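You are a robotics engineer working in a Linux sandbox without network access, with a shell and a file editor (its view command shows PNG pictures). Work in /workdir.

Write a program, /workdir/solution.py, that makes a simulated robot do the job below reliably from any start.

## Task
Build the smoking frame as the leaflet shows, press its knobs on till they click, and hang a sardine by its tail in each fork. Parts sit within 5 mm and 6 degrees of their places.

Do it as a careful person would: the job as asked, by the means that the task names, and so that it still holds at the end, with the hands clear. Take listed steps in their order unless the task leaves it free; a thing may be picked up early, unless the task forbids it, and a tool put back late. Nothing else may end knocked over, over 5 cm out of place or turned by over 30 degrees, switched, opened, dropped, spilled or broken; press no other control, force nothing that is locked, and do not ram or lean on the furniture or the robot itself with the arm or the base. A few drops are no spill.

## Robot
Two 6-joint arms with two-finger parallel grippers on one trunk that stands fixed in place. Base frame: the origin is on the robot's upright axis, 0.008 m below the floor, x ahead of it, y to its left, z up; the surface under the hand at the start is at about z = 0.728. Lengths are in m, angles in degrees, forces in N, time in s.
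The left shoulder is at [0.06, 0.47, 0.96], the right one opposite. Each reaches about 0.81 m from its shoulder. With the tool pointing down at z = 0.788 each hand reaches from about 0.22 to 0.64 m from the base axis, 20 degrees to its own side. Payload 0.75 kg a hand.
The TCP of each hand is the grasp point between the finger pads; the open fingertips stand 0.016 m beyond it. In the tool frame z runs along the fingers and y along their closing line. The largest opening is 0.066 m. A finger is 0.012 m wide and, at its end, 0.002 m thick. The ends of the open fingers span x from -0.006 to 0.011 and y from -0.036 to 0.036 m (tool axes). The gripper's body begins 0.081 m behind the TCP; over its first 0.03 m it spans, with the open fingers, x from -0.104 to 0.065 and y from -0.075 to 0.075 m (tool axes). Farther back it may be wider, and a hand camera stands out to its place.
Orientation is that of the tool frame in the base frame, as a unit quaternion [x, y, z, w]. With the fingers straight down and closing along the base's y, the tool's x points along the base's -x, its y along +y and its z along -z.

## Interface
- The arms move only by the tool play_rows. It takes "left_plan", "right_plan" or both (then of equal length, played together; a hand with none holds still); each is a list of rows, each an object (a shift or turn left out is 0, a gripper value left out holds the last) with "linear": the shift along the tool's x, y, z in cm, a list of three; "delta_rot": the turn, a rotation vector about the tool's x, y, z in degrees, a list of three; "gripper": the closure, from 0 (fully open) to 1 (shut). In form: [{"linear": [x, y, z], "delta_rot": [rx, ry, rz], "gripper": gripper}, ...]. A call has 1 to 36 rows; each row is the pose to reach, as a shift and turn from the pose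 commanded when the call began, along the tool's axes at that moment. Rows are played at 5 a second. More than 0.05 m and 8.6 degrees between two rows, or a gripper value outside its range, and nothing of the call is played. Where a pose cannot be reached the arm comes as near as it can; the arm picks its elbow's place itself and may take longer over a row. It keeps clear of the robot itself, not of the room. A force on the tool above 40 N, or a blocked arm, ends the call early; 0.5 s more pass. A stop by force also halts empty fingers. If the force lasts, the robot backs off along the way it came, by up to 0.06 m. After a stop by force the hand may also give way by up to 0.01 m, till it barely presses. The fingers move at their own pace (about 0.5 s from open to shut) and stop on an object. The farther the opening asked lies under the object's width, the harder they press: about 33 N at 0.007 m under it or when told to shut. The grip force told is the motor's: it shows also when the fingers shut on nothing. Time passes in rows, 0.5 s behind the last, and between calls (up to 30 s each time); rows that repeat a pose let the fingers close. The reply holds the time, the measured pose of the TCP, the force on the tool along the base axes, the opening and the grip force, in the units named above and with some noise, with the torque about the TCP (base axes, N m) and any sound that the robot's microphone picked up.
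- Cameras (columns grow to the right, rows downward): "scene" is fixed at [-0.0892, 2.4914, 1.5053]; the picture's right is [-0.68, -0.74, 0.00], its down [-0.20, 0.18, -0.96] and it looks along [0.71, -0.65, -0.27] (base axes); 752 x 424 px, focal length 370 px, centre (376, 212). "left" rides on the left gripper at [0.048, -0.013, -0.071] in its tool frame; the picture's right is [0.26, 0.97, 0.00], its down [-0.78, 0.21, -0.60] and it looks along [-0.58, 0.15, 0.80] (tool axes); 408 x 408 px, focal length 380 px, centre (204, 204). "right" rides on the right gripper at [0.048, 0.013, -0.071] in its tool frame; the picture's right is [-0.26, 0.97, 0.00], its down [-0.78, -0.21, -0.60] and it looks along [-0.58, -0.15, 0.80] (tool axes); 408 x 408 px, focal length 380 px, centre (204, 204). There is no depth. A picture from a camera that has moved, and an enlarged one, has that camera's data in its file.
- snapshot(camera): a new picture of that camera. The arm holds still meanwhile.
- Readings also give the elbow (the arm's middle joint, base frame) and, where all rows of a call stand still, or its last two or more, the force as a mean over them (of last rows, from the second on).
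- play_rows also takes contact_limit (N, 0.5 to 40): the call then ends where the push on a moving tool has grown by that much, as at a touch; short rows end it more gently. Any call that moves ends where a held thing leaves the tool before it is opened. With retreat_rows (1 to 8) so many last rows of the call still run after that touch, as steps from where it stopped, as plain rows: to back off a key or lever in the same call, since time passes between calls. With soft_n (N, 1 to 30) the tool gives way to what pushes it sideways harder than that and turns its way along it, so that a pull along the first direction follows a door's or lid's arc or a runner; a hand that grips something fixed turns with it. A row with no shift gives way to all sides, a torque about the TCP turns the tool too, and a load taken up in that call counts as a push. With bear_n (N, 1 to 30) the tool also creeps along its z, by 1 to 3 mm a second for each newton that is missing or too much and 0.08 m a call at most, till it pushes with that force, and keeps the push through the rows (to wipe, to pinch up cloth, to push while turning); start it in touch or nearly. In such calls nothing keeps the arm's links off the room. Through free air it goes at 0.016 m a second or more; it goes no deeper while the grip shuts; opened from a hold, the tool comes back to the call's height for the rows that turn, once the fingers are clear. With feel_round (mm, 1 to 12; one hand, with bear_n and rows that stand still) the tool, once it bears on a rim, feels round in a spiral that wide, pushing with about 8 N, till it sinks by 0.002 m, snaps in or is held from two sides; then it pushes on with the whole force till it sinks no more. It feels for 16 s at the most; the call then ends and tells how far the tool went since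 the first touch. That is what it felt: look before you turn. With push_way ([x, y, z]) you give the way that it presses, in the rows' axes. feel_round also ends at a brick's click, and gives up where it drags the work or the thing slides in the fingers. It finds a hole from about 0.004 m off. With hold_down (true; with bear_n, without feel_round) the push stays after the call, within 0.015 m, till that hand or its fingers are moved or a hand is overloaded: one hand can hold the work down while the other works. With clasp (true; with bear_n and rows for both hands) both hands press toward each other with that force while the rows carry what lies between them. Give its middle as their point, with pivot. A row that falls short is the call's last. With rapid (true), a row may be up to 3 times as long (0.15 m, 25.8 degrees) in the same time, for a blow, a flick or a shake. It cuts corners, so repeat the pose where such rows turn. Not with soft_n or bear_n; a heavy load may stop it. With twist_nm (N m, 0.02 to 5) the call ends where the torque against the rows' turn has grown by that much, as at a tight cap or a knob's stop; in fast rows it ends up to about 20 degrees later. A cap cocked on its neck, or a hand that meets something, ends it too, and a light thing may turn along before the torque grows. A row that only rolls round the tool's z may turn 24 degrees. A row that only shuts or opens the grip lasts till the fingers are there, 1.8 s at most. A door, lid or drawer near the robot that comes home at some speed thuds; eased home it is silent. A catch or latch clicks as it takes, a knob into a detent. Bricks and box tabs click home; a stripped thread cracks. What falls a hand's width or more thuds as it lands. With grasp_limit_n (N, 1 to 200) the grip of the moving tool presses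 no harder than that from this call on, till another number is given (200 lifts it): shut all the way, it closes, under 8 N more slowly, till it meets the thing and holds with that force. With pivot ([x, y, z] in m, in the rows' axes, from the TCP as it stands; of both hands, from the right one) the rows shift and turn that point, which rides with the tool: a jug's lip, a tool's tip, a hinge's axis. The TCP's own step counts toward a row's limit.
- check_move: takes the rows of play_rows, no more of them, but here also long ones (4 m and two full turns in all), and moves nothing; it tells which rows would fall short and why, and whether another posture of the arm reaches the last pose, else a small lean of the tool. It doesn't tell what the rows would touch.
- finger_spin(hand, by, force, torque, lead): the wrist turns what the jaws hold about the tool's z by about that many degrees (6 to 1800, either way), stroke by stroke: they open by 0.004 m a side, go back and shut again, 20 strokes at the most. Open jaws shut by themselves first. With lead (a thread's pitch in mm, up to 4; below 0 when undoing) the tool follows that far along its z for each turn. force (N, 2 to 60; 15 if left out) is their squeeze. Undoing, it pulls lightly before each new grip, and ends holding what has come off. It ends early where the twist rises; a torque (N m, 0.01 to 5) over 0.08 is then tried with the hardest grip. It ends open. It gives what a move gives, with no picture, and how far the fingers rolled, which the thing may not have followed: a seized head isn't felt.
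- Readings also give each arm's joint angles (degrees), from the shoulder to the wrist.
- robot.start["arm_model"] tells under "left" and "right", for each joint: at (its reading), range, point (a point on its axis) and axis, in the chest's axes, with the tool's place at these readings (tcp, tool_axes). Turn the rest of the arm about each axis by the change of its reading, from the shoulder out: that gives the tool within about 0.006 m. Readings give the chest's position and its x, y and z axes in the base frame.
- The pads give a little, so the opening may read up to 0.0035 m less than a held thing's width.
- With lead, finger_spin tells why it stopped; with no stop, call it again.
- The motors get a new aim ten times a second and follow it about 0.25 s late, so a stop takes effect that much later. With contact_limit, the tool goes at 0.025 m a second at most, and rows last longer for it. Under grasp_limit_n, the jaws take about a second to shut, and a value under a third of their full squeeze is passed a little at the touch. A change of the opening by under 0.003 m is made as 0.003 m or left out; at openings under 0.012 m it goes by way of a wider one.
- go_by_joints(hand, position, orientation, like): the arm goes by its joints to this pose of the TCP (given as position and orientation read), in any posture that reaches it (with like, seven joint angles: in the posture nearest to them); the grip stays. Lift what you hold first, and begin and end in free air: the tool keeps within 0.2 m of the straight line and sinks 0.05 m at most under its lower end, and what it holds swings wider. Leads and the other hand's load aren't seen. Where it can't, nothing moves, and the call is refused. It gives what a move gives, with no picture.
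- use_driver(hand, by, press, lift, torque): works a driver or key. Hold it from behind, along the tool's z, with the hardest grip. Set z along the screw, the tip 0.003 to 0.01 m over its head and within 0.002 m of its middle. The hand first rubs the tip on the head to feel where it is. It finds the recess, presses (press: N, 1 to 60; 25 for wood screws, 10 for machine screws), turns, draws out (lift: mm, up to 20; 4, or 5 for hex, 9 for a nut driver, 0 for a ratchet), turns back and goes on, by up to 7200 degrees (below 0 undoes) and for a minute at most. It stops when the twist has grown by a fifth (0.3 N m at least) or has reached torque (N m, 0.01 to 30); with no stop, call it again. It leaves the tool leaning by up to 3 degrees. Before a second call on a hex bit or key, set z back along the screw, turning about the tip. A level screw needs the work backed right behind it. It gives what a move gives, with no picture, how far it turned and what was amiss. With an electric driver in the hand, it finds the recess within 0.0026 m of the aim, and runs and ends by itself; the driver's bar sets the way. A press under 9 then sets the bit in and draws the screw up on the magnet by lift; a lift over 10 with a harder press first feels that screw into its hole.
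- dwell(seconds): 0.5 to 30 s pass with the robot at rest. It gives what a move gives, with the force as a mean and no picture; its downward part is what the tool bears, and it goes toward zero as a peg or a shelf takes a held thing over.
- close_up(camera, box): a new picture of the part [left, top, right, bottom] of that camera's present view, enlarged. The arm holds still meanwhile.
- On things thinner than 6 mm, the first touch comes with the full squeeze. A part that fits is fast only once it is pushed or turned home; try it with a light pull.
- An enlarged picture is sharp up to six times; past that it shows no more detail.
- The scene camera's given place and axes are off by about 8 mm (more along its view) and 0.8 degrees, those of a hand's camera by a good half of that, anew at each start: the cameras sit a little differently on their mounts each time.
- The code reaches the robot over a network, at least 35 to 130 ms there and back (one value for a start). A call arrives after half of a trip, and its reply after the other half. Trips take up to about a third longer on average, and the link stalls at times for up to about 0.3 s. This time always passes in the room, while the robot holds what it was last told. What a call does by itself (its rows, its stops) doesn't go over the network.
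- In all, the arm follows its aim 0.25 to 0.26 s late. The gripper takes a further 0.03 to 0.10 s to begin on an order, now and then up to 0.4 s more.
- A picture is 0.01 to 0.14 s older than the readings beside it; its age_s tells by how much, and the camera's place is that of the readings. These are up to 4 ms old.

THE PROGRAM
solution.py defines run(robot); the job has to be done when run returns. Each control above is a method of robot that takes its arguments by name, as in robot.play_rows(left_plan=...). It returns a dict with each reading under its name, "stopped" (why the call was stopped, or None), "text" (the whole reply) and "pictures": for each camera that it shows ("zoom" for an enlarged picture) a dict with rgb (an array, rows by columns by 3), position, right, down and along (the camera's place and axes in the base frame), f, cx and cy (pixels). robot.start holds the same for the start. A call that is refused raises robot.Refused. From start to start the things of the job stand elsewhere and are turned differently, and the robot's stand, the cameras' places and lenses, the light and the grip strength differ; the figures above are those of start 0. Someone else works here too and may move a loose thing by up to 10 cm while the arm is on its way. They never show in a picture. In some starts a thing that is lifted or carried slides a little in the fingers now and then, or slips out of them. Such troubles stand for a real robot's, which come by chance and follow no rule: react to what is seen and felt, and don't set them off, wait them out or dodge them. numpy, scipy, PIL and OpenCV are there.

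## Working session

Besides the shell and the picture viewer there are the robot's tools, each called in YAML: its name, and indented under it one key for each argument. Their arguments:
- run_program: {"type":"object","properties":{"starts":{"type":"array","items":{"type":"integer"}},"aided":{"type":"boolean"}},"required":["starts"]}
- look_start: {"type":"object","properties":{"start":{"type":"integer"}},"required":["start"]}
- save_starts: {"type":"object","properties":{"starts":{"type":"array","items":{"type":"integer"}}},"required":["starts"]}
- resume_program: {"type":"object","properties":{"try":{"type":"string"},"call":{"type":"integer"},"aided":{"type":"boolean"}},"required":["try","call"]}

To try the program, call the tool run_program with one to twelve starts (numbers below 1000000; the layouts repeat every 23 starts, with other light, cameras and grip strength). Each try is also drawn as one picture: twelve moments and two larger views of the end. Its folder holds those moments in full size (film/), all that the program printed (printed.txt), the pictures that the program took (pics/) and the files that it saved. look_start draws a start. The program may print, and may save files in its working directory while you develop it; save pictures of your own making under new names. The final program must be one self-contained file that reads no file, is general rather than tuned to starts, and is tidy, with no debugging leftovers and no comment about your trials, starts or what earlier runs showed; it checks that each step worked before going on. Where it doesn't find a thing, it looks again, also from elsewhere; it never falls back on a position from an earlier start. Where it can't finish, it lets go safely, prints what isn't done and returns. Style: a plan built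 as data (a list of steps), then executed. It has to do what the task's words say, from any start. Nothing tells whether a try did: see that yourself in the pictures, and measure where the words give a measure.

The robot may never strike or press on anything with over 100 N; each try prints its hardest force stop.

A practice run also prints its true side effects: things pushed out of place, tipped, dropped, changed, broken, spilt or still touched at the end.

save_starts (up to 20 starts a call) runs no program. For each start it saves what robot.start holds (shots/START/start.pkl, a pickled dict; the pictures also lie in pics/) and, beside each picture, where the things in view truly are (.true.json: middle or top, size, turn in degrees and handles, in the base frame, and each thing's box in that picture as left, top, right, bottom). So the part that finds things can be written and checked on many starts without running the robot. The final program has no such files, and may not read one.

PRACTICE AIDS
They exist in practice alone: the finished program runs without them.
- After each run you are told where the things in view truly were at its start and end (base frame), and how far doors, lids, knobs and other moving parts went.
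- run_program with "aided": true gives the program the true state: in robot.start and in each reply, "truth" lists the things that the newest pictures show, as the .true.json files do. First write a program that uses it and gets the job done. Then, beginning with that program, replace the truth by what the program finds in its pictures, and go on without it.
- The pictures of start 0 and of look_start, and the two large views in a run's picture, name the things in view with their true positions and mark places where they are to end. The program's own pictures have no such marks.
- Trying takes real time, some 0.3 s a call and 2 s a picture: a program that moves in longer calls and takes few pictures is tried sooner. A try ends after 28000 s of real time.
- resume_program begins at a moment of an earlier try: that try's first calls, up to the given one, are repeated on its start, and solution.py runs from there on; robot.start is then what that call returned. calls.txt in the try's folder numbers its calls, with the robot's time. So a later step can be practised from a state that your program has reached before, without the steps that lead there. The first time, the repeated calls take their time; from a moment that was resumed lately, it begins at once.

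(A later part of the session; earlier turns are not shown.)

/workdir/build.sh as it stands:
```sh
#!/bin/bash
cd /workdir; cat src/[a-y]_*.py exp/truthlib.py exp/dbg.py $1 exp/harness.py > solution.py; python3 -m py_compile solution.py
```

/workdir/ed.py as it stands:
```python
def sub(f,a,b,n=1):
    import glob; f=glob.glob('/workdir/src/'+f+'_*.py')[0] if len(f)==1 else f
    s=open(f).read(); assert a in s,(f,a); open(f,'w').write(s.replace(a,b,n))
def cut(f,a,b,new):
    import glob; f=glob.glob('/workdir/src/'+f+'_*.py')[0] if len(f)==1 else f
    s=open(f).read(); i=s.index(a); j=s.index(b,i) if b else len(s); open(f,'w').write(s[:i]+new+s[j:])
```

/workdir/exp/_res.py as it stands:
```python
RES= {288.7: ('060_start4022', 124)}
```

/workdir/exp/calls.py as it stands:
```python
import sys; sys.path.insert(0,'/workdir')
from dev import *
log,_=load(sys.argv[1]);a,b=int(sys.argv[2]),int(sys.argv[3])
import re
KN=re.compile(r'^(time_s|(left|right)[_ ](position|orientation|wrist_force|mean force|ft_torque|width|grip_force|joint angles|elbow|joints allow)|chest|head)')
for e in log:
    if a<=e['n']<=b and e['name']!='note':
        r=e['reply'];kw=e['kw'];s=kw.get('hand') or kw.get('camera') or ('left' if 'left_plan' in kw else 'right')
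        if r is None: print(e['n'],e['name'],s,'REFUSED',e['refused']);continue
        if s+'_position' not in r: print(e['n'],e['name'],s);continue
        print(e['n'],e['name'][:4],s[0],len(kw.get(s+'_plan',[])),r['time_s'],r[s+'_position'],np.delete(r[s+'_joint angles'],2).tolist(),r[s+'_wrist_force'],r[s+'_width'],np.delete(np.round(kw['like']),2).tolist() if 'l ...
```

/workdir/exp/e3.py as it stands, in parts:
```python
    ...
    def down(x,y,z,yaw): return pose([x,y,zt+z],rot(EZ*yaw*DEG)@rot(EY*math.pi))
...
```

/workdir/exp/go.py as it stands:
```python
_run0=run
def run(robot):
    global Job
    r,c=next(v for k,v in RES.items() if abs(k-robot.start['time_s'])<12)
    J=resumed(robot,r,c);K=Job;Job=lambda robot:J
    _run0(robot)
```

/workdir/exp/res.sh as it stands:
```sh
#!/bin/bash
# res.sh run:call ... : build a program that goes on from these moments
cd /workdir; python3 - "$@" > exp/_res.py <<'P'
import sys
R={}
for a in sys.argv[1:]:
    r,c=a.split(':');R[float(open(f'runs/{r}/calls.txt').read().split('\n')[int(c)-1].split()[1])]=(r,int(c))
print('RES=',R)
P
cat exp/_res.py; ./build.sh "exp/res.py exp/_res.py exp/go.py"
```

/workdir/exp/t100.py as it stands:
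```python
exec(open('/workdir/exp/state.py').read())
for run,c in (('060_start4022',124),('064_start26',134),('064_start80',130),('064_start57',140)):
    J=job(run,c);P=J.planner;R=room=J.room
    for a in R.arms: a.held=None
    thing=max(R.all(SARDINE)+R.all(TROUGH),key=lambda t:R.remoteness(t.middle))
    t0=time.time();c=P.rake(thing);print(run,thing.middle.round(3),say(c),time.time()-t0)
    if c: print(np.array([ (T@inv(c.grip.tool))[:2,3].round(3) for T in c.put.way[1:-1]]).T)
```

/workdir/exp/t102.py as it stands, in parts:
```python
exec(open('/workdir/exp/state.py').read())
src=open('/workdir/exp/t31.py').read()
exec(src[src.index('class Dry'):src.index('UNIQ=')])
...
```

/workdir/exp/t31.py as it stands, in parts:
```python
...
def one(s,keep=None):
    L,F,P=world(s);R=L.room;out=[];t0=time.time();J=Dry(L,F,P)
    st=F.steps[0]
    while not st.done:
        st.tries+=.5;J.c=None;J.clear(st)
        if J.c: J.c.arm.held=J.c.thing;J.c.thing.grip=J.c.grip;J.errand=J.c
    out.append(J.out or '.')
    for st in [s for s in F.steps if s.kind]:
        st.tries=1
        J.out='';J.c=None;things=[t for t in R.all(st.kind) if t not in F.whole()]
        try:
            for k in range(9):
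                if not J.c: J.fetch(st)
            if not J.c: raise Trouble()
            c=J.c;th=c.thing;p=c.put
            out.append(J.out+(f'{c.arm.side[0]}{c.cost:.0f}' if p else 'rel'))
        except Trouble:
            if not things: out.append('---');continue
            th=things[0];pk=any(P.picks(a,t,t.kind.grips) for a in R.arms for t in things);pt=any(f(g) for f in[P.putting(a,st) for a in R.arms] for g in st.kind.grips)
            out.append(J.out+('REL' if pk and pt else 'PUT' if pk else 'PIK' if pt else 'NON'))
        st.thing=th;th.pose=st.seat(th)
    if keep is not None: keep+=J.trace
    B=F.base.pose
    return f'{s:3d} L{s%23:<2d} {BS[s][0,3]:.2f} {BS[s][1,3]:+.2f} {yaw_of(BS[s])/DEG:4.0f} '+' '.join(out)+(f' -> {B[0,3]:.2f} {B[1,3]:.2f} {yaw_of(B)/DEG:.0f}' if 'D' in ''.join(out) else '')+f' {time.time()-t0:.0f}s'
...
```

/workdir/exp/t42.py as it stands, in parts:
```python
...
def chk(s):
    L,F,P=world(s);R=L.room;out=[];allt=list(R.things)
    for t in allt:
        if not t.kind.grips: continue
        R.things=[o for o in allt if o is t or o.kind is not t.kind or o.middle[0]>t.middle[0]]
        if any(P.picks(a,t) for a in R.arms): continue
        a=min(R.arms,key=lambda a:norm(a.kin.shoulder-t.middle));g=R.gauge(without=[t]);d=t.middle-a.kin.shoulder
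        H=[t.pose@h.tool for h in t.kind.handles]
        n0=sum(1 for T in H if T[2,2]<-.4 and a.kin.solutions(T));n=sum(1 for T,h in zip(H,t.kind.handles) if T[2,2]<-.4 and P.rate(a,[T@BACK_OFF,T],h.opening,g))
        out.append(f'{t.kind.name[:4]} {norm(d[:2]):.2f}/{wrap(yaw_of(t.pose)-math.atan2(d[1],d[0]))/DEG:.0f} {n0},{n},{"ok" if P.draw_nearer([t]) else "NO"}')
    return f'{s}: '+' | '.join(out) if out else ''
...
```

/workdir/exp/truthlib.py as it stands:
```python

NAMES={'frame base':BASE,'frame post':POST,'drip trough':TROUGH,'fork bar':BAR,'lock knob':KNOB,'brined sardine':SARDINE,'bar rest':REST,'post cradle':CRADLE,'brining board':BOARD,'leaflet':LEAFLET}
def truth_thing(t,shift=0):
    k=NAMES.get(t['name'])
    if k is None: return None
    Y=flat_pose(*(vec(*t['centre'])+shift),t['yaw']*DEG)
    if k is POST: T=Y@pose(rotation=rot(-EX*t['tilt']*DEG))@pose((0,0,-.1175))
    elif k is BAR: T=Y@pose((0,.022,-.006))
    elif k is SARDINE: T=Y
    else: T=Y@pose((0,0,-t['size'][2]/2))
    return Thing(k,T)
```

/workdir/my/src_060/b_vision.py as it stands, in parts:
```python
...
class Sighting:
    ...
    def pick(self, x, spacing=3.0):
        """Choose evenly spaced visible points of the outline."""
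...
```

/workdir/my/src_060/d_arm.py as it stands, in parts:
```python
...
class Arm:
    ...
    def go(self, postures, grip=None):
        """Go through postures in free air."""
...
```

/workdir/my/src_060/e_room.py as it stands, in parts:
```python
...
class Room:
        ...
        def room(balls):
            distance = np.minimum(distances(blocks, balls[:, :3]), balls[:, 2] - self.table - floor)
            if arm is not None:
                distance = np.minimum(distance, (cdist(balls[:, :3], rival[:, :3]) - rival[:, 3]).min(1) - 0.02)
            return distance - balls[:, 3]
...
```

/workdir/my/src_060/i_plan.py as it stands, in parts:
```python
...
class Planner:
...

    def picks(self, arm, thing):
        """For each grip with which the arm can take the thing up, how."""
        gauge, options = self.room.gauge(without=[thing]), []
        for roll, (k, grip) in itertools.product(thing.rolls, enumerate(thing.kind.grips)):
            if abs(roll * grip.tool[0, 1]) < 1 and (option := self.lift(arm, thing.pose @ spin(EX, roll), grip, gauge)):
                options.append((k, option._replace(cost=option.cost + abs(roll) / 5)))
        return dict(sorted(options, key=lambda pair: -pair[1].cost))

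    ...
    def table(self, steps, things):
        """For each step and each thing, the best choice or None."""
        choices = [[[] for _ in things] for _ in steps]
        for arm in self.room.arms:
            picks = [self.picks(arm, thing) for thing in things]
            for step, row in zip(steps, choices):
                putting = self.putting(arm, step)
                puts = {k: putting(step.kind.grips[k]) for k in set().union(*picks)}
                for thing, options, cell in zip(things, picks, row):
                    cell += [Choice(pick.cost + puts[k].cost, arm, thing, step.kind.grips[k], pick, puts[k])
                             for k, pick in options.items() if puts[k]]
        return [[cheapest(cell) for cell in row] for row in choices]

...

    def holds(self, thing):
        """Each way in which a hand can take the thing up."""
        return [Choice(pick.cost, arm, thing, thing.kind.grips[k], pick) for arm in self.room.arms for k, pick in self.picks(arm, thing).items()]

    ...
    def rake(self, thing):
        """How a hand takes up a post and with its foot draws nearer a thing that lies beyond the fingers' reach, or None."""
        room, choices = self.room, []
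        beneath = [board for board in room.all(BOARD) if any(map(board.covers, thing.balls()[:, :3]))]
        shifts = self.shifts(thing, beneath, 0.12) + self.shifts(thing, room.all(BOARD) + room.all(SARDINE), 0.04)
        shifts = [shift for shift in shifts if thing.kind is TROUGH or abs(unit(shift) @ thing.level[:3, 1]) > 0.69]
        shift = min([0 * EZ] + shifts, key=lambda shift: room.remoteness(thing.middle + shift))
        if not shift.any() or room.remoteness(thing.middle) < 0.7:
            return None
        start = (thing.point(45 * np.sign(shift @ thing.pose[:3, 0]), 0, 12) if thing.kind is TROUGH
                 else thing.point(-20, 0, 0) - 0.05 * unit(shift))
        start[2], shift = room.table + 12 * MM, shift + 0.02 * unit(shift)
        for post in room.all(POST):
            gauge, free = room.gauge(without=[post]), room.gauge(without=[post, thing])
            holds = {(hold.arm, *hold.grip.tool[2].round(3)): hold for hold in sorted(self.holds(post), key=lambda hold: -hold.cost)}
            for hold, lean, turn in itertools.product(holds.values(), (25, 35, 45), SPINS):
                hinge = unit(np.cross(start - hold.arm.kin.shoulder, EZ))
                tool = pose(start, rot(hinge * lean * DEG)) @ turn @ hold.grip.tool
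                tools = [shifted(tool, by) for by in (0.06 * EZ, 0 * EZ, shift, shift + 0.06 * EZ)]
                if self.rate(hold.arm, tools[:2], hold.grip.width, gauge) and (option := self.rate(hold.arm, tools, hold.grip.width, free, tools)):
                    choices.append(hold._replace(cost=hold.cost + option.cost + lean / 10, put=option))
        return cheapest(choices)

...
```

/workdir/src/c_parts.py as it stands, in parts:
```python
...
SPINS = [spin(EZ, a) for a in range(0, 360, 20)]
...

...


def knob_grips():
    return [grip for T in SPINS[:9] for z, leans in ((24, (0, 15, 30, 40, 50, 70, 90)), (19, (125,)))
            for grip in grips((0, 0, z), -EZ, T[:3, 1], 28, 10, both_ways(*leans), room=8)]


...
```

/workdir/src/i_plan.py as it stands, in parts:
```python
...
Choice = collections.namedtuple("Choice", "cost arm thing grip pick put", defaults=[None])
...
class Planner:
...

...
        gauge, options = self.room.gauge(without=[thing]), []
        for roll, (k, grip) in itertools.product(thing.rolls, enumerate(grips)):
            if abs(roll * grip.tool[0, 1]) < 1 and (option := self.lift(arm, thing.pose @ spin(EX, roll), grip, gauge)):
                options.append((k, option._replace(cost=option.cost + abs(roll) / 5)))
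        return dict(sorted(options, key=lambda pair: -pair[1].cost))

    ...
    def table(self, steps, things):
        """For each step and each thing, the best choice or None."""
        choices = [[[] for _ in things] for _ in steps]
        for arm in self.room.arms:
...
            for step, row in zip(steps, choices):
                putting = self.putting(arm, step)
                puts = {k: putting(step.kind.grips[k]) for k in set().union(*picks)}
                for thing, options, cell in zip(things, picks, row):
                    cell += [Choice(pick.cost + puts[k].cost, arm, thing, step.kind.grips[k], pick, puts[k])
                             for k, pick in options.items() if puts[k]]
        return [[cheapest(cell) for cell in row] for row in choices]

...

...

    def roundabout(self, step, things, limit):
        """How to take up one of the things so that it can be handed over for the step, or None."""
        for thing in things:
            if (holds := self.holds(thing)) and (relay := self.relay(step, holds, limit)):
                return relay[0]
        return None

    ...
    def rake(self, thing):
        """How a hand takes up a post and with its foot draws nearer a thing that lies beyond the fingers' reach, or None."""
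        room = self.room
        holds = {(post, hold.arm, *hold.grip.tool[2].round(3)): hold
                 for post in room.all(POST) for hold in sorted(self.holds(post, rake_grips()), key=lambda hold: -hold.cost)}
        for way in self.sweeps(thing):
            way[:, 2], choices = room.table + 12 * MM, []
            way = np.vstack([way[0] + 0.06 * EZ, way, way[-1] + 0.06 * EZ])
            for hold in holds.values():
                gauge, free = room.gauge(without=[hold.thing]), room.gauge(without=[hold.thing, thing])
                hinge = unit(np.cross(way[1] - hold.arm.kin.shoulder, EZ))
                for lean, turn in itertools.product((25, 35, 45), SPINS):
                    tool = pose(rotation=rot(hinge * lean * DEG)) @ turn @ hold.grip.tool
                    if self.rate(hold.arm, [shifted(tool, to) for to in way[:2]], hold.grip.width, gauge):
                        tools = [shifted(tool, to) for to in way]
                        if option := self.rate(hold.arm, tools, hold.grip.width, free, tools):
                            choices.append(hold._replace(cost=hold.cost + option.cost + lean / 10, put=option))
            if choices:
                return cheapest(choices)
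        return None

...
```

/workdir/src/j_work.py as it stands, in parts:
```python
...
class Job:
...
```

```bash
cd /workdir && python3 - <<'E'
from ed import *
sub('c','''def knob_grips():''','''def rake_grips():
    """Grips from which a post's foot stands far out; the last resort is by its pin."""
    return [grip for T in SPINS for z, width, depth, cost in ((120, 12, 7, 0), (120, 12, 4.2, 3), (145, 12, 7, 1), (222, 8, 7, 8))
            for grip in grips((0, 0, z), -T[:3, 0], T[:3, 1], width, depth, (-30, -42), room=7, cost=cost)]


def knob_grips():''')
sub('i','''    def picks(self, arm, thing):
        """For each grip with which the arm can take the thing up, how."""''','''    def picks(self, arm, thing, grips):
        """For each of the grips with which the arm can take the thing up, how."""''')
sub('i',"enumerate(thing.kind.grips)):","enumerate(grips)):")
sub('i',"picks = [self.picks(arm, thing) for thing in things]","picks = [self.picks(arm, thing, thing.kind.grips) for thing in things]")
cut('i','    def holds(self, thing):','    def roundabout','''    def holds(self, thing, grips=()):
        """Each way in which a hand can take the thing up, with these grips or else with those of its kind."""
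        grips = grips or thing.kind.grips
        return [Choice(pick.cost, arm, thing, grips[k], pick) for arm in self.room.arms for k, pick in self.picks(arm, thing, grips).items()]

''')
sub('i',"sorted(self.holds(post), key","sorted(self.holds(post, rake_grips()), key")
sub('exp/t31.py',"P.picks(a,t)","P.picks(a,t,t.kind.grips)")
E
grep -n "picks(" src/*.py; python3 exp/t100.py 2>&1 | tail -40
```

```text
src/i_plan.py:64:    def picks(self, arm, thing, grips):
src/i_plan.py:92:            picks = [self.picks(arm, thing, thing.kind.grips) for thing in things]
src/i_plan.py:141:        return [Choice(pick.cost, arm, thing, grips[k], pick) for arm in self.room.arms for k, pick in self.picks(arm, thing, grips).items()]
060_start4022 [ 0.776 -0.035  0.736] right post cost 13.0 at [ -7.   0. 229.] skew -0 lean/roll [30. -0.] q [ 33.  34. 112.  56.  33.  67.] 0.6763482093811035
[[ 0.824  0.783  0.816  0.772  0.806  0.762  0.795  0.751  0.784  0.74   0.773  0.729  0.763  0.719  0.752  0.708  0.741  0.697  0.73   0.687  0.72   0.676  0.709  0.665]
 [-0.046  0.003 -0.047 -0.006 -0.056 -0.015 -0.065 -0.024 -0.074 -0.033 -0.083 -0.042 -0.092 -0.051 -0.101 -0.059 -0.11  -0.068 -0.119 -0.077 -0.128 -0.086 -0.137 -0.095]]
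064_start26 [0.77  0.024 0.738] left post cost 14.2 at [ -6.   2. 229.] skew -20 lean/roll [ 28. -20.] q [-59.  58.  63.  28.  82.   9.] 0.48789358139038086
[[ 0.818  0.763  0.812  0.756  0.805  0.749  0.798  0.742  0.791  0.735  0.784  0.728  0.777  0.721  0.77   0.714  0.763  0.707  0.756  0.7    0.749  0.693  0.742  0.686]
 [ 0.017 -0.015  0.021 -0.003  0.033  0.009  0.045  0.021  0.057  0.034  0.07   0.046  0.082  0.058  0.094  0.07   0.106  0.082  0.118  0.094  0.13   0.106  0.142  0.118]]
064_start80 [0.739 0.054 0.739] left post cost 10.9 at [ -5.   0. 153.] skew -0 lean/roll [42. -0.] q [-63.  47.  91.  23.  80.  22.] 0.8773660659790039
[[0.778 0.752 0.8   0.745 0.793 0.738 0.786 0.731 0.779 0.724 0.772 0.717 0.765 0.71  0.758 0.703 0.751 0.696 0.744]
 [0.026 0.011 0.047 0.023 0.059 0.035 0.071 0.047 0.083 0.059 0.095 0.071 0.107 0.084 0.12  0.096 0.132 0.108 0.144]]
064_start57 [ 0.774 -0.042  0.733] right post cost 5.2 at [ -7.   0. 152.] skew -0 lean/roll [30.  0.] q [  0.  26. 134.  78.  28.  41.] 0.728114128112793
[[ 0.769  0.714]
 [-0.086 -0.182]]
```

```bash
cd /workdir && cat > exp/stop.py <<'E'

def _stop(self,step): step.done=True
Job.bring=_stop;Job.press=_stop;Job.review=_stop
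E
exp/res.sh 060_start4022:124 064_start26:119 064_start80:117 && ./build.sh "exp/res.py exp/_res.py exp/stop.py exp/go.py"
```

```text
RES= {288.7: ('060_start4022', 124), 287.8: ('064_start26', 119), 304.2: ('064_start80', 117)}
```

resume_program:
  try: "060_start4022"
  call: 124
  aided: true

```text
start 4022: the program ran to its end; ended at 625 s after 109 calls; force stops 0; side effects: sf post1 on the floor; picture: runs/065_start4022/film.png
truly, at the start (base frame, m): frame base middle [0.624, 0.275, 0.746], turned -101.0 degrees; frame post middle [0.403, 0.644, 0.745], turned -12.0 degrees; drip trough middle [0.489, 0.38, 0.74], turned -93.0 degrees; frame post middle [0.354, -0.05, 0.745], turned -172.0 degrees; drip trough middle [0.477, 0.197, 0.74], turned -106.0 degrees; fork bar middle [0.388, 0.298, 0.747], turned -96.0 degrees; brined sardine middle [0.542, 0.692, 0.747], turned 76.0 degrees; brined sardine middle [0.606, 0.673, 0.747], turned 71.0 degrees; brined sardine middle [0.74, 0.72, 0.737], turned 77.0 degrees; brined sardine middle [0.455, -0.088, 0.747], turned -97.0 degrees; brined sardine middle [0.52, -0.1, 0.747], turned -102.0 degrees; brined sardine middle [0.778, -0.03, 0.737], turned 54.0 degrees; lock knob middle [0.473, 0.526, 0.743], turned 42.0 degrees; lock knob middle [0.459, 0.063, 0.743], turned -158.0 degrees; post cradle middle [0.352, -0.038, 0.737], turned -82.0 degrees; bar rest middle [0.409, 0.296, 0.735], turned -96.0 degrees
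truly, at the end (base frame, m): frame base middle [0.624, 0.275, 0.746], turned -101.0 degrees; frame post middle [0.403, 0.644, 0.745], turned -12.0 degrees; drip trough middle [0.489, 0.38, 0.74], turned -93.0 degrees; drip trough middle [0.477, 0.197, 0.74], turned -106.0 degrees; fork bar middle [0.388, 0.298, 0.747], turned -96.0 degrees; brined sardine middle [0.542, 0.692, 0.747], turned 76.0 degrees; brined sardine middle [0.606, 0.673, 0.747], turned 71.0 degrees; brined sardine middle [0.74, 0.72, 0.737], turned 77.0 degrees; brined sardine middle [0.313, -0.147, 0.747], turned -56.0 degrees; brined sardine middle [0.379, -0.109, 0.747], turned -65.0 degrees; brined sardine middle [0.607, -0.103, 0.737], turned 57.0 degrees; lock knob middle [0.473, 0.526, 0.743], turned 42.0 degrees; lock knob middle [0.538, 0.096, 0.748], turned 90.0 degrees
```

resume_program:
  try: "064_start26"
  call: 119
  aided: true

```text
start 26: the program ran to its end; ended at 312 s after 12 calls; force stops 0; side effects: none; picture: runs/066_start26/film.png
truly, at the start (base frame, m): frame base middle [0.595, 0.345, 0.747], turned -92.0 degrees; frame post middle [0.386, 0.708, 0.746], turned -8.0 degrees; drip trough middle [0.479, 0.452, 0.74], turned -88.0 degrees; frame post middle [0.339, 0.012, 0.746], turned -171.0 degrees; drip trough middle [0.46, 0.232, 0.74], turned 78.0 degrees; fork bar middle [0.37, 0.348, 0.748], turned -93.0 degrees; brined sardine middle [0.537, 0.716, 0.747], turned 79.0 degrees; brined sardine middle [0.601, 0.7, 0.747], turned 74.0 degrees; brined sardine middle [0.665, 0.684, 0.747], turned 77.0 degrees; brined sardine middle [0.486, -0.002, 0.747], turned -92.0 degrees; brined sardine middle [0.624, -0.034, 0.747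], turned 104.0 degrees; brined sardine middle [0.766, 0.012, 0.737], turned -75.0 degrees; lock knob middle [0.438, 0.623, 0.744], turned -92.0 degrees; lock knob middle [0.416, 0.082, 0.744], turned 147.0 degrees; post cradle middle [0.336, 0.024, 0.737], turned -81.0 degrees; bar rest middle [0.39, 0.347, 0.735], turned -93.0 degrees
truly, at the end (base frame, m): frame base middle [0.595, 0.345, 0.747], turned -92.0 degrees; frame post middle [0.386, 0.708, 0.746], turned -8.0 degrees; drip trough middle [0.479, 0.452, 0.74], turned -88.0 degrees; frame post middle [0.339, 0.012, 0.746], turned -171.0 degrees; drip trough middle [0.46, 0.232, 0.74], turned 78.0 degrees; fork bar middle [0.37, 0.348, 0.748], turned -93.0 degrees; brined sardine middle [0.537, 0.716, 0.747], turned 79.0 degrees; brined sardine middle [0.601, 0.7, 0.747], turned 74.0 degrees; brined sardine middle [0.665, 0.684, 0.747], turned 77.0 degrees; brined sardine middle [0.486, -0.002, 0.747], turned -92.0 degrees; brined sardine middle [0.624, -0.034, 0.747], turned 104.0 degrees; brined sardine middle [0.766, 0.012, 0.737], turned -75.0 degrees; lock knob middle [0.438, 0.623, 0.744], turned -92.0 degrees; post cradle middle [0.336, 0.024, 0.737], turned -81.0 degrees; brining board middle [0.552, -0.005, 0.733], turned -95.0 degrees
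```

```bash
cd /workdir; cut -c1-200 runs/065_start4022/out.txt | head -30; echo; cut -c1-200 runs/066_start26/out.txt | head; python3 exp/calls.py 065_start4022 3 32 2>&1 | cut -c1-200
```

```text
the clearing of the posts' surroundings try 0.5 call 0
  slide RAKE right sardine 13.0 [array([ 0.705, -0.111,  0.982]), array([ 0.705, -0.111,  0.922]), array([ 0.663, -0.062,  0.922]), array([ 0.696, -0.112,  0.922]), array([ 0.653, -0.071,  0.922]), ar
    fit 3 post [ 1.1 -0.1 -0.4 -0.  -0.  -0.3] 0.61
    settle 0 0.23
    settle 1 0.72
    shut 7.3
   lag 2.6 [-2.6 -1.3 -2.6] [-1.7 -1.6  5.7]
the clearing of the posts' surroundings try 1.0 call 29
  sweep 6 44
    board 0.96 0.12 [ 0.3763 -0.1106  0.7282]
  sweep 5 56
    sardine 0.8 0.0 [ 0.7002 -0.0188  0.7356]
    sardine 0.8 1.0 [ 0.7002 -0.0188  0.7357]
    sardine 0.49 0.6 [ 0.6935 -0.0388  0.736 ]
    sardine 0.38 0.6 [ 0.6916 -0.0497  0.7379]
     inspected 0.81 [ 0.7004 -0.0192  0.7354] [ 0.2 -0.4 -0.2] [-1.1435 -2.1023]
  slide right sardine 10.7 [-80.   2.  12.] [-49.1385 -13.8941] [  28.   67.   52. -124.  -18.   92.] call 60
    fit 67 sardine [-0.2 -0.2 -0.3 -0.   0.  -0.1] 0.7
    settle 0 0.61
    settle 1 0.95
    shut 26.4
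   haul [ 1.9  0.9 10.9] [-0.   -4.12  1.53  0.33  0.05 -0.03] [ 5.7  2.8 -4.5] 0.0263
   haul [ 2.  -1.9  1.3] [-0.24 -4.24  0.95  0.07  0.02 -0.02] [ 7.2  3.4 -4.9] 0.0259
   haul [ 0.3 -1.6 -0.6] [-0.37 -4.51  2.15  0.92  0.11 -0.14] [ 7.4  3.4 -5.3] 0.0259
   haul [0.6 1.6 0.4] [-0.19 -4.03  1.49  1.36  0.2  -0.18] [ 5.3  2.9 -4.5] 0.0258
   haul [-0.4 -0.4  0.3] [-0.29 -4.36  1.93  1.52  0.11 -0.2 ] [ 6.1  3.4 -5.7] 0.0258
   haul [-0.2 -0.7 -0.1] [-0.43 -4.44  2.4   1.98  0.03 -0.26] [ 5.1  2.8 -4.5] 0.0258
   haul [-1.9  1.7 -0.3] [-0.29 -4.58  2.5   1.24 -0.05 -0.16] [ 4.9  2.9 -5. ] 0.0258
   haul [-0.2  0.6 -0.5] [-0.39 -4.03  1.58  0.13 -0.18 -0.05] [ 5.1  2.3 -4.5] 0.0258
   haul [-0.4  1.1  0.3] [-0.25 -4.13  1.42 -0.04 -0.15 -0.02] [ 4.5  3.4 -4.1] 0.0257

the clearing of the posts' surroundings try 0.5 call 0
  slide RAKE right sardine 13.0 [array([ 0.705, -0.111,  0.982]), array([ 0.705, -0.111,  0.922]), array([ 0.663, -0.062,  0.922]), array([ 0.696, -0.112,  0.922]), array([ 0.653, -0.071,  0.922]), ar
the clearing of the posts' surroundings: a move was refused: row 1 steps farther than a row can; nothing moved
the clearing of the posts' surroundings try 1.5 call 1
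  slide RAKE right sardine 13.0 [array([ 0.705, -0.111,  0.982]), array([ 0.705, -0.111,  0.922]), array([ 0.663, -0.062,  0.922]), array([ 0.696, -0.112,  0.922]), array([ 0.653, -0.071,  0.922]), ar
the clearing of the posts' surroundings: a move was refused: row 1 steps farther than a row can; nothing moved
the clearing of the posts' surroundings try 2.5 call 2
  slide RAKE right sardine 13.6 [array([ 0.705, -0.111,  0.982]), array([ 0.705, -0.111,  0.922]), array([ 0.663, -0.062,  0.922]), array([ 0.696, -0.112,  0.922]), array([ 0.653, -0.071,  0.922]), ar
the clearing of the posts' surroundings: a move was refused: row 1 steps farther than a row can; nothing moved
the clearing of the posts' surroundings try 3.5 call 3
3 snapshot right
4 play r 9 303.1 [0.3716, -0.172, 0.767] [32.1, 31.0, 113.8, 53.4, 32.8, 69.2] [-2.6, -1.1, 3.6] 0.0222  
5 play r 9 305.5 [0.3711, -0.1613, 0.7497] [33.5, 34.3, 112.2, 56.1, 31.1, 67.3] [-1.7, -1.7, 3.0] 0.0222  
6 play r 3 306.6 [0.3709, -0.1615, 0.7496] [33.5, 34.3, 112.2, 55.9, 31.2, 67.4] [0.1, -0.4, -1.2] 0.0222  
7 play r 6 308.6 [0.3706, -0.1616, 0.7493] [33.5, 34.3, 112.2, 55.8, 31.2, 67.6] [-0.7, -1.4, 0.5] 0.0073  
8 play r 15 312.1 [0.3725, -0.1922, 0.8238] [29.3, 21.5, 115.4, 44.3, 39.8, 77.7] [2.7, 2.3, -3.6] 0.0073  
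9 play r 14 315.7 [0.5305, -0.0802, 0.8448] [37.1, 37.2, 89.5, 45.2, 10.9, 53.7] [-4.4, -1.8, 0.9] 0.0073  
10 go_b r 0 316.7 [0.5763, -0.0435, 0.8718] [39.7, 42.8, 79.8, 42.8, -0.6, 47.2] [-3.9, -2.2, 1.6] 0.0073 [40.0, 42.0, 78.0, 46.0, -1.0, 44.0] 
11 go_b r 0 317.7 [0.6057, -0.0061, 0.9018] [43.0, 49.2, 69.1, 47.5, -12.7, 33.2] [-4.8, -3.3, 0.9] 0.0073 [43.0, 48.0, 68.0, 47.0, -13.0, 34.0] 
12 play r 21 322.4 [0.7022, -0.1068, 0.9768] [32.4, 52.4, 64.5, 20.1, -33.6, -13.1] [7.4, 5.5, -4.6] 0.0073  
13 play r 36 330.6 [0.6834, -0.0931, 0.9198] [34.8, 57.6, 66.5, 20.7, -41.1, -12.2] [4.5, 4.0, -5.2] 0.0073  
14 play r 36 338.3 [0.6549, -0.09, 0.9216] [36.9, 53.8, 74.7, 21.6, -46.1, -12.1] [6.8, 3.9, -5.1] 0.0073  
15 play r 36 346.1 [0.6486, -0.1164, 0.9211] [34.8, 50.7, 81.6, 17.7, -49.3, -8.2] [4.5, 4.5, -5.6] 0.0073  
16 play r 36 353.8 [0.624, -0.1194, 0.923] [36.2, 47.4, 88.5, 18.4, -53.0, -8.1] [5.3, 3.0, -5.8] 0.0073  
17 play r 36 361.6 [0.615, -0.1412, 0.9222] [34.7, 44.8, 94.4, 15.9, -55.8, -5.1] [4.2, 3.7, -5.6] 0.0073  
18 play r 36 369.3 [0.5946, -0.1477, 0.9223] [35.4, 42.4, 100.0, 15.8, -58.8, -4.8] [5.6, 3.3, -5.9] 0.0073  
19 play r 36 377.1 [0.5814, -0.1661, 0.9236] [34.4, 39.9, 105.6, 14.3, -61.8, -3.1] [3.5, 3.9, -5.5] 0.0073  
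20 play r 36 384.8 [0.565, -0.1786, 0.9236] [34.3, 37.8, 110.7, 14.2, -64.7, -2.8] [3.7, 2.3, -6.1] 0.0073  
21 play r 21 389.6 [0.5431, -0.1564, 0.9819] [38.8, 28.2, 112.9, 20.1, -58.5, -7.9] [3.4, 2.8, -6.0] 0.0073  
22 play r 28 396.0 [0.5083, -0.1399, 0.8884] [38.7, 24.4, 110.7, 28.9, -13.7, 86.7] [3.8, 3.1, -5.1] 0.0078  
23 go_b r 0 396.9 [0.4793, -0.1428, 0.8822] [38.4, 20.9, 112.1, 33.3, -2.0, 99.2] [5.3, 2.7, -3.0] 0.0077 [39.0, 19.0, 112.0, 31.0, -1.0, 102.0] 
24 go_b r 0 397.9 [0.4397, -0.1454, 0.8748] [38.3, 17.8, 113.9, 32.9, 10.3, 114.7] [3.9, 2.1, -2.9] 0.0082 [39.0, 16.0, 114.0, 33.0, 10.0, 115.0] 
25 play r 18 402.1 [0.3748, -0.19, 0.8288] [29.4, 21.0, 115.1, 44.4, 39.9, 77.8] [-3.8, -1.0, 0.4] 0.0073  ['heard: thud']
26 play r 14 405.4 [0.372, -0.1615, 0.7645] [33.3, 32.0, 112.7, 54.6, 32.3, 68.9] [-3.0, -3.6, 5.8] 0.0073  
27 play r 10 408.0 [0.3719, -0.1604, 0.753] [33.6, 33.7, 112.4, 56.2, 31.1, 66.9] [-1.7, -1.6, 5.7] 0.0073  
28 play r 4 410.4 [0.3702, -0.1613, 0.753] [33.6, 33.7, 112.4, 55.6, 31.5, 67.0] [-0.6, -1.0, 0.8] 0.0223  
29 play r 12 413.4 [0.3744, -0.1902, 0.8065] [29.6, 24.1, 115.5, 47.0, 37.2, 73.3] [3.3, 1.8, -3.3] 0.0223  ['heard: thud']
30 play r 21 418.2 [0.2766, -0.5281, 1.2125] [-14.6, -35.2, 94.8, -0.4, 93.8, 0.4] [1.3, 0.9, -3.2] 0.0658  
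31 go_b r 0 418.9 [0.2765, -0.5286, 1.2125] [-14.6, -35.2, 94.8, -0.6, 93.8, 0.4] [0.1, -0.7, 0.5] 0.0658 [-15.0, -35.0, 94.0, -1.0, 94.0, 0.0] 
32 play l 26 424.9 [0.4249, 0.0919, 1.0504] [63.7, 25.1, 72.2, -54.4, 79.4, -62.9] [-1.3, 3.1, -0.2] 0.066  
```

```bash
cd /workdir && python3 - <<'E'
from ed import *
cut('c','def rake_grips():','def knob_grips():','''def rake_grips():
    """Grips from which a post's foot stands far out, but near enough to its middle that it doesn't swing down."""
    return [grip for T in SPINS for z, depth, cost in ((120, 7, 0), (120, 4.2, 3), (145, 7, 1), (145, 4.2, 4), (155, 7, 4))
            for grip in grips((0, 0, z), -T[:3, 0], T[:3, 1], 12, depth, (-30, -42, -50), room=7, cost=cost)]


''')
sub('exp/go.py',"r,c=next(v for k,v in RES.items() if abs(k-robot.start['time_s'])<12)","r,c=RES[min(RES,key=lambda k:abs(k-robot.start['time_s']))]")
E
python3 exp/t100.py 2>&1 | tail -40
```

```text
060_start4022 [ 0.776 -0.035  0.736] right post cost 16.9 at [ -6.   0. 156.] skew -0 lean/roll [50. -0.] q [ 36.  42. 109.  90.  42.  39.] 2.5511698722839355
[[ 0.807  0.787  0.801  0.773  0.787  0.76   0.774  0.747  0.761  0.734  0.748  0.721  0.735  0.708  0.722  0.695]
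 [-0.069 -0.011 -0.07  -0.016 -0.075 -0.021 -0.08  -0.026 -0.085 -0.031 -0.089 -0.035 -0.094 -0.04  -0.099 -0.045]]
064_start26 [0.77  0.024 0.738] left post cost 14.4 at [ -7.   0. 155.] skew -0 lean/roll [42.  0.] q [-51.  59.  65.  21.  93.  27.] 9.095457077026367
[[ 0.801  0.763  0.812  0.756  0.805  0.749  0.798  0.742  0.791  0.735  0.784  0.728  0.777  0.721  0.77   0.714]
 [ 0.08   0.102  0.066  0.089  0.053  0.077  0.041  0.065  0.029  0.053  0.017  0.041  0.005  0.029 -0.007  0.017]]
064_start80 [0.739 0.054 0.739] left post cost 10.9 at [ -5.   0. 153.] skew -0 lean/roll [42. -0.] q [-63.  47.  91.  23.  80.  22.] 0.7817540168762207
[[0.778 0.752 0.8   0.745 0.793 0.738 0.786 0.731 0.779 0.724 0.772 0.717 0.765 0.71  0.758 0.703 0.751 0.696 0.744]
 [0.026 0.011 0.047 0.023 0.059 0.035 0.071 0.047 0.083 0.059 0.095 0.071 0.107 0.084 0.12  0.096 0.132 0.108 0.144]]
064_start57 [ 0.774 -0.042  0.733] right post cost 5.2 at [ -7.   0. 152.] skew -0 lean/roll [30.  0.] q [  0.  26. 134.  78.  28.  41.] 1.1753454208374023
[[ 0.769  0.714]
 [-0.086 -0.182]]
```

```bash
cd /workdir && exp/res.sh 060_start4022:124 064_start80:117 && ./build.sh "exp/res.py exp/_res.py exp/stop.py exp/go.py"
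```

```text
RES= {288.7: ('060_start4022', 124), 304.2: ('064_start80', 117)}
```

resume_program:
  try: "060_start4022"
  call: 124
  aided: true

```text
start 4022: the program ran to its end; ended at 814 s after 164 calls; force stops 0; side effects: none; picture: runs/067_start4022/film.png
truly, at the start (base frame, m): frame base middle [0.624, 0.275, 0.746], turned -101.0 degrees; frame post middle [0.403, 0.644, 0.745], turned -12.0 degrees; drip trough middle [0.489, 0.38, 0.74], turned -93.0 degrees; frame post middle [0.354, -0.05, 0.745], turned -172.0 degrees; drip trough middle [0.477, 0.197, 0.74], turned -106.0 degrees; fork bar middle [0.388, 0.298, 0.747], turned -96.0 degrees; brined sardine middle [0.542, 0.692, 0.747], turned 76.0 degrees; brined sardine middle [0.606, 0.673, 0.747], turned 71.0 degrees; brined sardine middle [0.74, 0.72, 0.737], turned 77.0 degrees; brined sardine middle [0.455, -0.088, 0.747], turned -97.0 degrees; brined sardine middle [0.52, -0.1, 0.747], turned -102.0 degrees; brined sardine middle [0.778, -0.03, 0.737], turned 54.0 degrees; lock knob middle [0.473, 0.526, 0.743], turned 42.0 degrees; lock knob middle [0.459, 0.063, 0.743], turned -158.0 degrees; post cradle middle [0.352, -0.038, 0.737], turned -82.0 degrees; bar rest middle [0.409, 0.296, 0.735], turned -96.0 degrees
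truly, at the end (base frame, m): frame base middle [0.624, 0.275, 0.746], turned -101.0 degrees; frame post middle [0.403, 0.644, 0.745], turned -12.0 degrees; drip trough middle [0.489, 0.38, 0.74], turned -93.0 degrees; frame post middle [0.354, -0.048, 0.745], turned -171.0 degrees; drip trough middle [0.477, 0.197, 0.74], turned -106.0 degrees; fork bar middle [0.388, 0.298, 0.747], turned -96.0 degrees; brined sardine middle [0.542, 0.692, 0.747], turned 76.0 degrees; brined sardine middle [0.606, 0.673, 0.747], turned 71.0 degrees; brined sardine middle [0.74, 0.72, 0.737], turned 77.0 degrees; brined sardine middle [0.455, -0.088, 0.747], turned -97.0 degrees; brined sardine middle [0.52, -0.1, 0.747], turned -102.0 degrees; brined sardine middle [0.645, -0.144, 0.737], turned 73.0 degrees; lock knob middle [0.473, 0.526, 0.743], turned 42.0 degrees; lock knob middle [0.459, 0.063, 0.743], turned -158.0 degrees
```

resume_program:
  try: "064_start80"
  call: 117
  aided: true

```text
start 80: the program ran to its end; ended at 783 s after 156 calls; force stops 0; side effects: none; picture: runs/068_start80/film.png
truly, at the start (base frame, m): frame base middle [0.552, 0.384, 0.745], turned -89.0 degrees; frame post middle [0.293, 0.713, 0.745], turned 8.0 degrees; drip trough middle [0.43, 0.446, 0.739], turned -87.0 degrees; frame post middle [0.348, 0.005, 0.745], turned 156.0 degrees; drip trough middle [0.718, 0.309, 0.739], turned 84.0 degrees; fork bar middle [0.329, 0.362, 0.746], turned -89.0 degrees; brined sardine middle [0.438, 0.754, 0.746], turned 84.0 degrees; brined sardine middle [0.503, 0.744, 0.746], turned 79.0 degrees; brined sardine middle [0.567, 0.785, 0.746], turned 78.0 degrees; brined sardine middle [0.554, -0.029, 0.746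], turned -67.0 degrees; brined sardine middle [0.616, -0.007, 0.746], turned -72.0 degrees; brined sardine middle [0.738, 0.055, 0.739], turned -133.0 degrees; lock knob middle [0.391, 0.557, 0.742], turned 90.0 degrees; lock knob middle [0.45, 0.274, 0.742], turned -128.0 degrees; post cradle middle [0.353, 0.017, 0.736], turned -114.0 degrees; bar rest middle [0.349, 0.363, 0.734], turned -89.0 degrees
truly, at the end (base frame, m): frame base middle [0.552, 0.384, 0.745], turned -89.0 degrees; frame post middle [0.294, 0.715, 0.745], turned 8.0 degrees; drip trough middle [0.43, 0.446, 0.739], turned -87.0 degrees; frame post middle [0.348, 0.005, 0.745], turned 156.0 degrees; drip trough middle [0.402, -0.121, 0.739], turned 86.0 degrees; fork bar middle [0.329, 0.362, 0.746], turned -89.0 degrees; brined sardine middle [0.438, 0.754, 0.746], turned 84.0 degrees; brined sardine middle [0.503, 0.744, 0.746], turned 79.0 degrees; brined sardine middle [0.567, 0.785, 0.746], turned 78.0 degrees; brined sardine middle [0.554, -0.03, 0.746], turned -67.0 degrees; brined sardine middle [0.616, -0.007, 0.746], turned -72.0 degrees; brined sardine middle [0.558, 0.136, 0.736], turned 177.0 degrees; lock knob middle [0.391, 0.557, 0.742], turned 90.0 degrees; lock knob middle [0.45, 0.274, 0.742], turned -128.0 degrees
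```

```bash
cd /workdir && exp/res.sh 064_start26:119 && ./build.sh "exp/res.py exp/_res.py exp/stop.py exp/go.py"
```

```text
RES= {287.8: ('064_start26', 119)}
```

resume_program:
  try: "064_start26"
  call: 119
  aided: true

```text
start 26: the program ran to its end; ended at 1476 s after 398 calls; force stops 0; side effects: none; picture: runs/069_start26/film.png
truly, at the start (base frame, m): frame base middle [0.595, 0.345, 0.747], turned -92.0 degrees; frame post middle [0.386, 0.708, 0.746], turned -8.0 degrees; drip trough middle [0.479, 0.452, 0.74], turned -88.0 degrees; frame post middle [0.339, 0.012, 0.746], turned -171.0 degrees; drip trough middle [0.46, 0.232, 0.74], turned 78.0 degrees; fork bar middle [0.37, 0.348, 0.748], turned -93.0 degrees; brined sardine middle [0.537, 0.716, 0.747], turned 79.0 degrees; brined sardine middle [0.601, 0.7, 0.747], turned 74.0 degrees; brined sardine middle [0.665, 0.684, 0.747], turned 77.0 degrees; brined sardine middle [0.486, -0.002, 0.747], turned -92.0 degrees; brined sardine middle [0.624, -0.034, 0.747], turned 104.0 degrees; brined sardine middle [0.766, 0.012, 0.737], turned -75.0 degrees; lock knob middle [0.438, 0.623, 0.744], turned -92.0 degrees; lock knob middle [0.416, 0.082, 0.744], turned 147.0 degrees; post cradle middle [0.336, 0.024, 0.737], turned -81.0 degrees; bar rest middle [0.39, 0.347, 0.735], turned -93.0 degrees
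truly, at the end (base frame, m): frame base middle [0.595, 0.345, 0.747], turned -92.0 degrees; frame post middle [0.391, 0.712, 0.746], turned -8.0 degrees; drip trough middle [0.479, 0.452, 0.74], turned -88.0 degrees; frame post middle [0.339, 0.012, 0.746], turned -171.0 degrees; drip trough middle [0.46, 0.232, 0.74], turned 78.0 degrees; fork bar middle [0.37, 0.348, 0.748], turned -93.0 degrees; brined sardine middle [0.537, 0.716, 0.747], turned 79.0 degrees; brined sardine middle [0.601, 0.7, 0.747], turned 74.0 degrees; brined sardine middle [0.411, -0.095, 0.737], turned -88.0 degrees; brined sardine middle [0.485, -0.002, 0.747], turned -92.0 degrees; brined sardine middle [0.624, -0.035, 0.747], turned 104.0 degrees; brined sardine middle [0.614, 0.108, 0.739], turned -3.0 degrees; lock knob middle [0.438, 0.623, 0.744], turned -92.0 degrees; lock knob middle [0.416, 0.082, 0.744], turned 147.0 degrees
```

```bash
cd /workdir && for d in $(ls -d runs/* | tail -3); do echo == $d; grep -v "haul\|settle\|sweep\|lag\|mm along\|  sardine 0\.[345]\| 1.0 \[" $d/out.txt | cut -c1-130 | head -50; done
```

```text
== runs/067_start4022
the clearing of the posts' surroundings try 0.5 call 0
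  slide RAKE right sardine 16.9 [array([ 0.708, -0.124,  0.904]), array([ 0.708, -0.124,  0.844]), array([ 0.687, -0.066,  0.844])
    fit 3 post [ 0.7 -0.4 -0.1  0.   0.   0. ] 0.61
    shut 11.2
the clearing of the posts' surroundings try 1.0 call 26
    board 0.97 0.0 [ 0.5183 -0.1013  0.728 ]
    sardine 0.76 0.0 [ 0.687  -0.0159  0.7355]
  slide RAKE right sardine 5.8 [array([ 0.595, -0.024,  0.933]), array([ 0.595, -0.024,  0.873]), array([ 0.667, -0.036,  0.873]),
    fit 56 post [-0.3  1.9 -1.3  0.   0.   0. ] 0.76
    shut 11.2
the clearing of the posts' surroundings try 1.5 call 82
    board 0.98 0.0 [ 0.5183 -0.1014  0.7278]
    sardine 0.73 0.0 [ 0.7352 -0.1207  0.736 ]
     inspected 0.82 [ 0.7354 -0.1209  0.7352] [ 0.2 -0.2 -0.8] [-1.2332 -0.8952]
  slide right sardine 6.3 [-80.   1.  10.] [-50.6981  -7.1027] [  17.   66.   55. -118.  -27.   88.] call 116
    fit 118 sardine [-0.4 -0.4 -0.  -0.   0.  -0.1] 0.73
    shut 26.6
  slid [ 0.6486 -0.151   0.7351] 56.20768186720218
the clearing of the posts' surroundings try 2.0 call 146
    sardine 0.76 0.0 [ 0.6423 -0.1482  0.7363]
the return of the boards try 0.5 call 163
the last look at the sardines try 0.5 call 163
END 164 cpu 71
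== runs/068_start80
the clearing of the posts' surroundings try 0.5 call 0
    fit 3 trough [ 0.5 -0.4 -0.3  0.   0.  -0.3] 0.87
    shut 2.2
the clearing of the posts' surroundings try 1.0 call 9
  slide RAKE left sardine 10.3 [array([0.692, 0.069, 0.921]), array([0.692, 0.069, 0.861]), array([0.654, 0.063, 0.861]), array([0
    fit 18 post [ 0.6  0.4 -0.3  0.   0.  -0.1] 0.77
    shut 11.2
the clearing of the posts' surroundings try 1.5 call 44
    board 0.98 0.0 [ 0.6158 -0.0052  0.7288]
    sardine 0.84 0.0 [0.6572 0.1618 0.7356]
     inspected 0.84 [0.6571 0.1618 0.735 ] [-0.1  0.1 -0.5] [-1.2539  0.7645]
  slide left sardine 6.8 [40. -2. 22.] [-28.5562  -0.2707] [ 34.  59.  56. -21.  38.  39.] call 78
    fit 80 sardine [-0.1  0.  -0.2  0.  -0.  -0.1] 0.77
    shut 22.0
  slid [0.5246 0.1636 0.7348] -146.23874482821586
the clearing of the posts' surroundings try 2.0 call 105
    sardine 0.82 0.0 [0.6642 0.1507 0.7356]
     inspected 0.85 [0.6645 0.1512 0.7351] [ 0.3  0.6 -0.5] [-1.3058  0.1867]
  slide left sardine 7.2 [46. -0. 15.] [-28.4498   7.6155] [ 36.  63.  51. -28.  45.  42.] call 119
    fit 121 sardine [-0.8 -0.   0.2  0.  -0.  -0. ] 0.78
    shut 18.4
  slid [0.5525 0.1504 0.7352] -164.16274469016412
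the clearing of the posts' surroundings try 2.5 call 144
    sardine 0.77 0.0 [0.5582 0.1355 0.7347]
the return of the boards try 0.5 call 155
the last look at the sardines try 0.5 call 155
END 156 cpu 57
== runs/069_start26
the clearing of the posts' surroundings try 0.5 call 0
    fit 3 sardine [ 0.   0.8 -1.  -0.   0.  -0.4] 0.72
    shut 34.2
the clearing of the posts' surroundings try 1.0 call 8
  slide RAKE left sardine 14.4 [array([0.718, 0.125, 0.922]), array([0.718, 0.125, 0.862]), array([0.68 , 0.147, 0.862]), array([0
    fit 17 post [-0.2 -0.2 -0.1 -0.   0.  -0.1] 0.76
    shut 11.2
the clearing of the posts' surroundings try 1.5 call 42
    board 0.97 0.0 [0.5567 0.004  0.7294]
    sardine 0.87 0.0 [0.7359 0.0212 0.7355]
  slide RAKE left sardine 11.0 [array([0.632, 0.04 , 0.922]), array([0.632, 0.04 , 0.862]), array([0.691, 0.05 , 0.862]), array([0
    fit 72 post [ 0.  -0.  -0.7 -0.   0.  -0.2] 0.79
    shut 11.2
the clearing of the posts' surroundings try 2.0 call 98
    board 0.95 0.0 [0.5571 0.0044 0.7299]
    sardine 0.84 0.0 [0.7373 0.0371 0.7394]
  slide RAKE left sardine 9.1 [array([0.658, 0.044, 0.922]), array([0.658, 0.044, 0.862]), array([0.693, 0.064, 0.862]), array([0.
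    fit 127 post [ 1.6 -0.2 -1.2 -0.   0.   0.4] 0.76
    shut 11.2
the clearing of the posts' surroundings try 2.5 call 150
    board 0.97 0.0 [0.5566 0.0039 0.7292]
    sardine 0.83 0.0 [0.7343 0.1397 0.7369]
     inspected 0.83 [0.7332 0.1397 0.7374] [-1.1  0.1  0.5] [-4.2681  1.5315]
  slide PUSH left sardine 10.0 [-55.   0.  33.] [31. 67. 45. -8. 21. 11.] call 186
    fit 188 sardine [-0.3 -0.1 -0.1 -0.   0.   0.2] 0.81
the clearing of the posts' surroundings try 3.0 call 194
    board 0.97 0.0 [0.5568 0.0039 0.7292]
    sardine 0.76 0.0 [0.7325 0.1418 0.7371]
     inspected 0.8 [0.732  0.1419 0.7371] [-0.4  0.1 -0.1] [-1.4553 -0.4217]
  slide left sardine 18.9 [-62.   4.  15.] [-42.7859   1.2873] [ 32.  68.  46. -19.  27.  27.] call 229
    fit 231 sardine [-2.1  0.2 -0.   0.  -0.  -0.4] 0.76
    shut 28.0
  slid [0.7014 0.1333 0.737 ] 23.10220739058585
the clearing of the posts' surroundings try 3.5 call 248
    sardine 0.83 0.93 [ 0.6276 -0.0222  0.7466]
    sardine 0.83 0.93 [ 0.6277 -0.0223  0.7465]
    sardine 0.79 0.0 [0.7176 0.0994 0.7379]
     inspected 0.81 [0.7174 0.0995 0.7369] [-0.3  0.1 -1. ] [-1.325  -0.5048]
  slide left sardine 19.8 [-69.   2.  18.] [-42.9791   1.0176] [ 26.  63.  54.  34.  27. -48.] call 272
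    fit 278 sardine [-0.3  0.5 -0.1  0.   0.  -0.2] 0.79
    shut 28.0
  slid [0.7121 0.0695 0.7368] -23.291194777038452
the clearing of the posts' surroundings try 4.0 call 294
    sardine 0.83 0.0 [0.7067 0.0483 0.7396]
     inspected 0.76 [0.7061 0.0491 0.7402] [-0.7  0.8  0.6] [-5.0923 -6.7461]
  slide left sardine 15.3 [-71.  -6.  13.] [-55.7188  11.924 ] [  38.   66.   53.  124.  -25. -119.] call 313
    fit 321 sardine [-2.3  0.9  0.1 -0.  -0.   0.3] 0.74
    shut 25.2
  slid [0.6171 0.0819 0.7403] -42.06717792968438
the clearing of the posts' surroundings try 4.5 call 344
```

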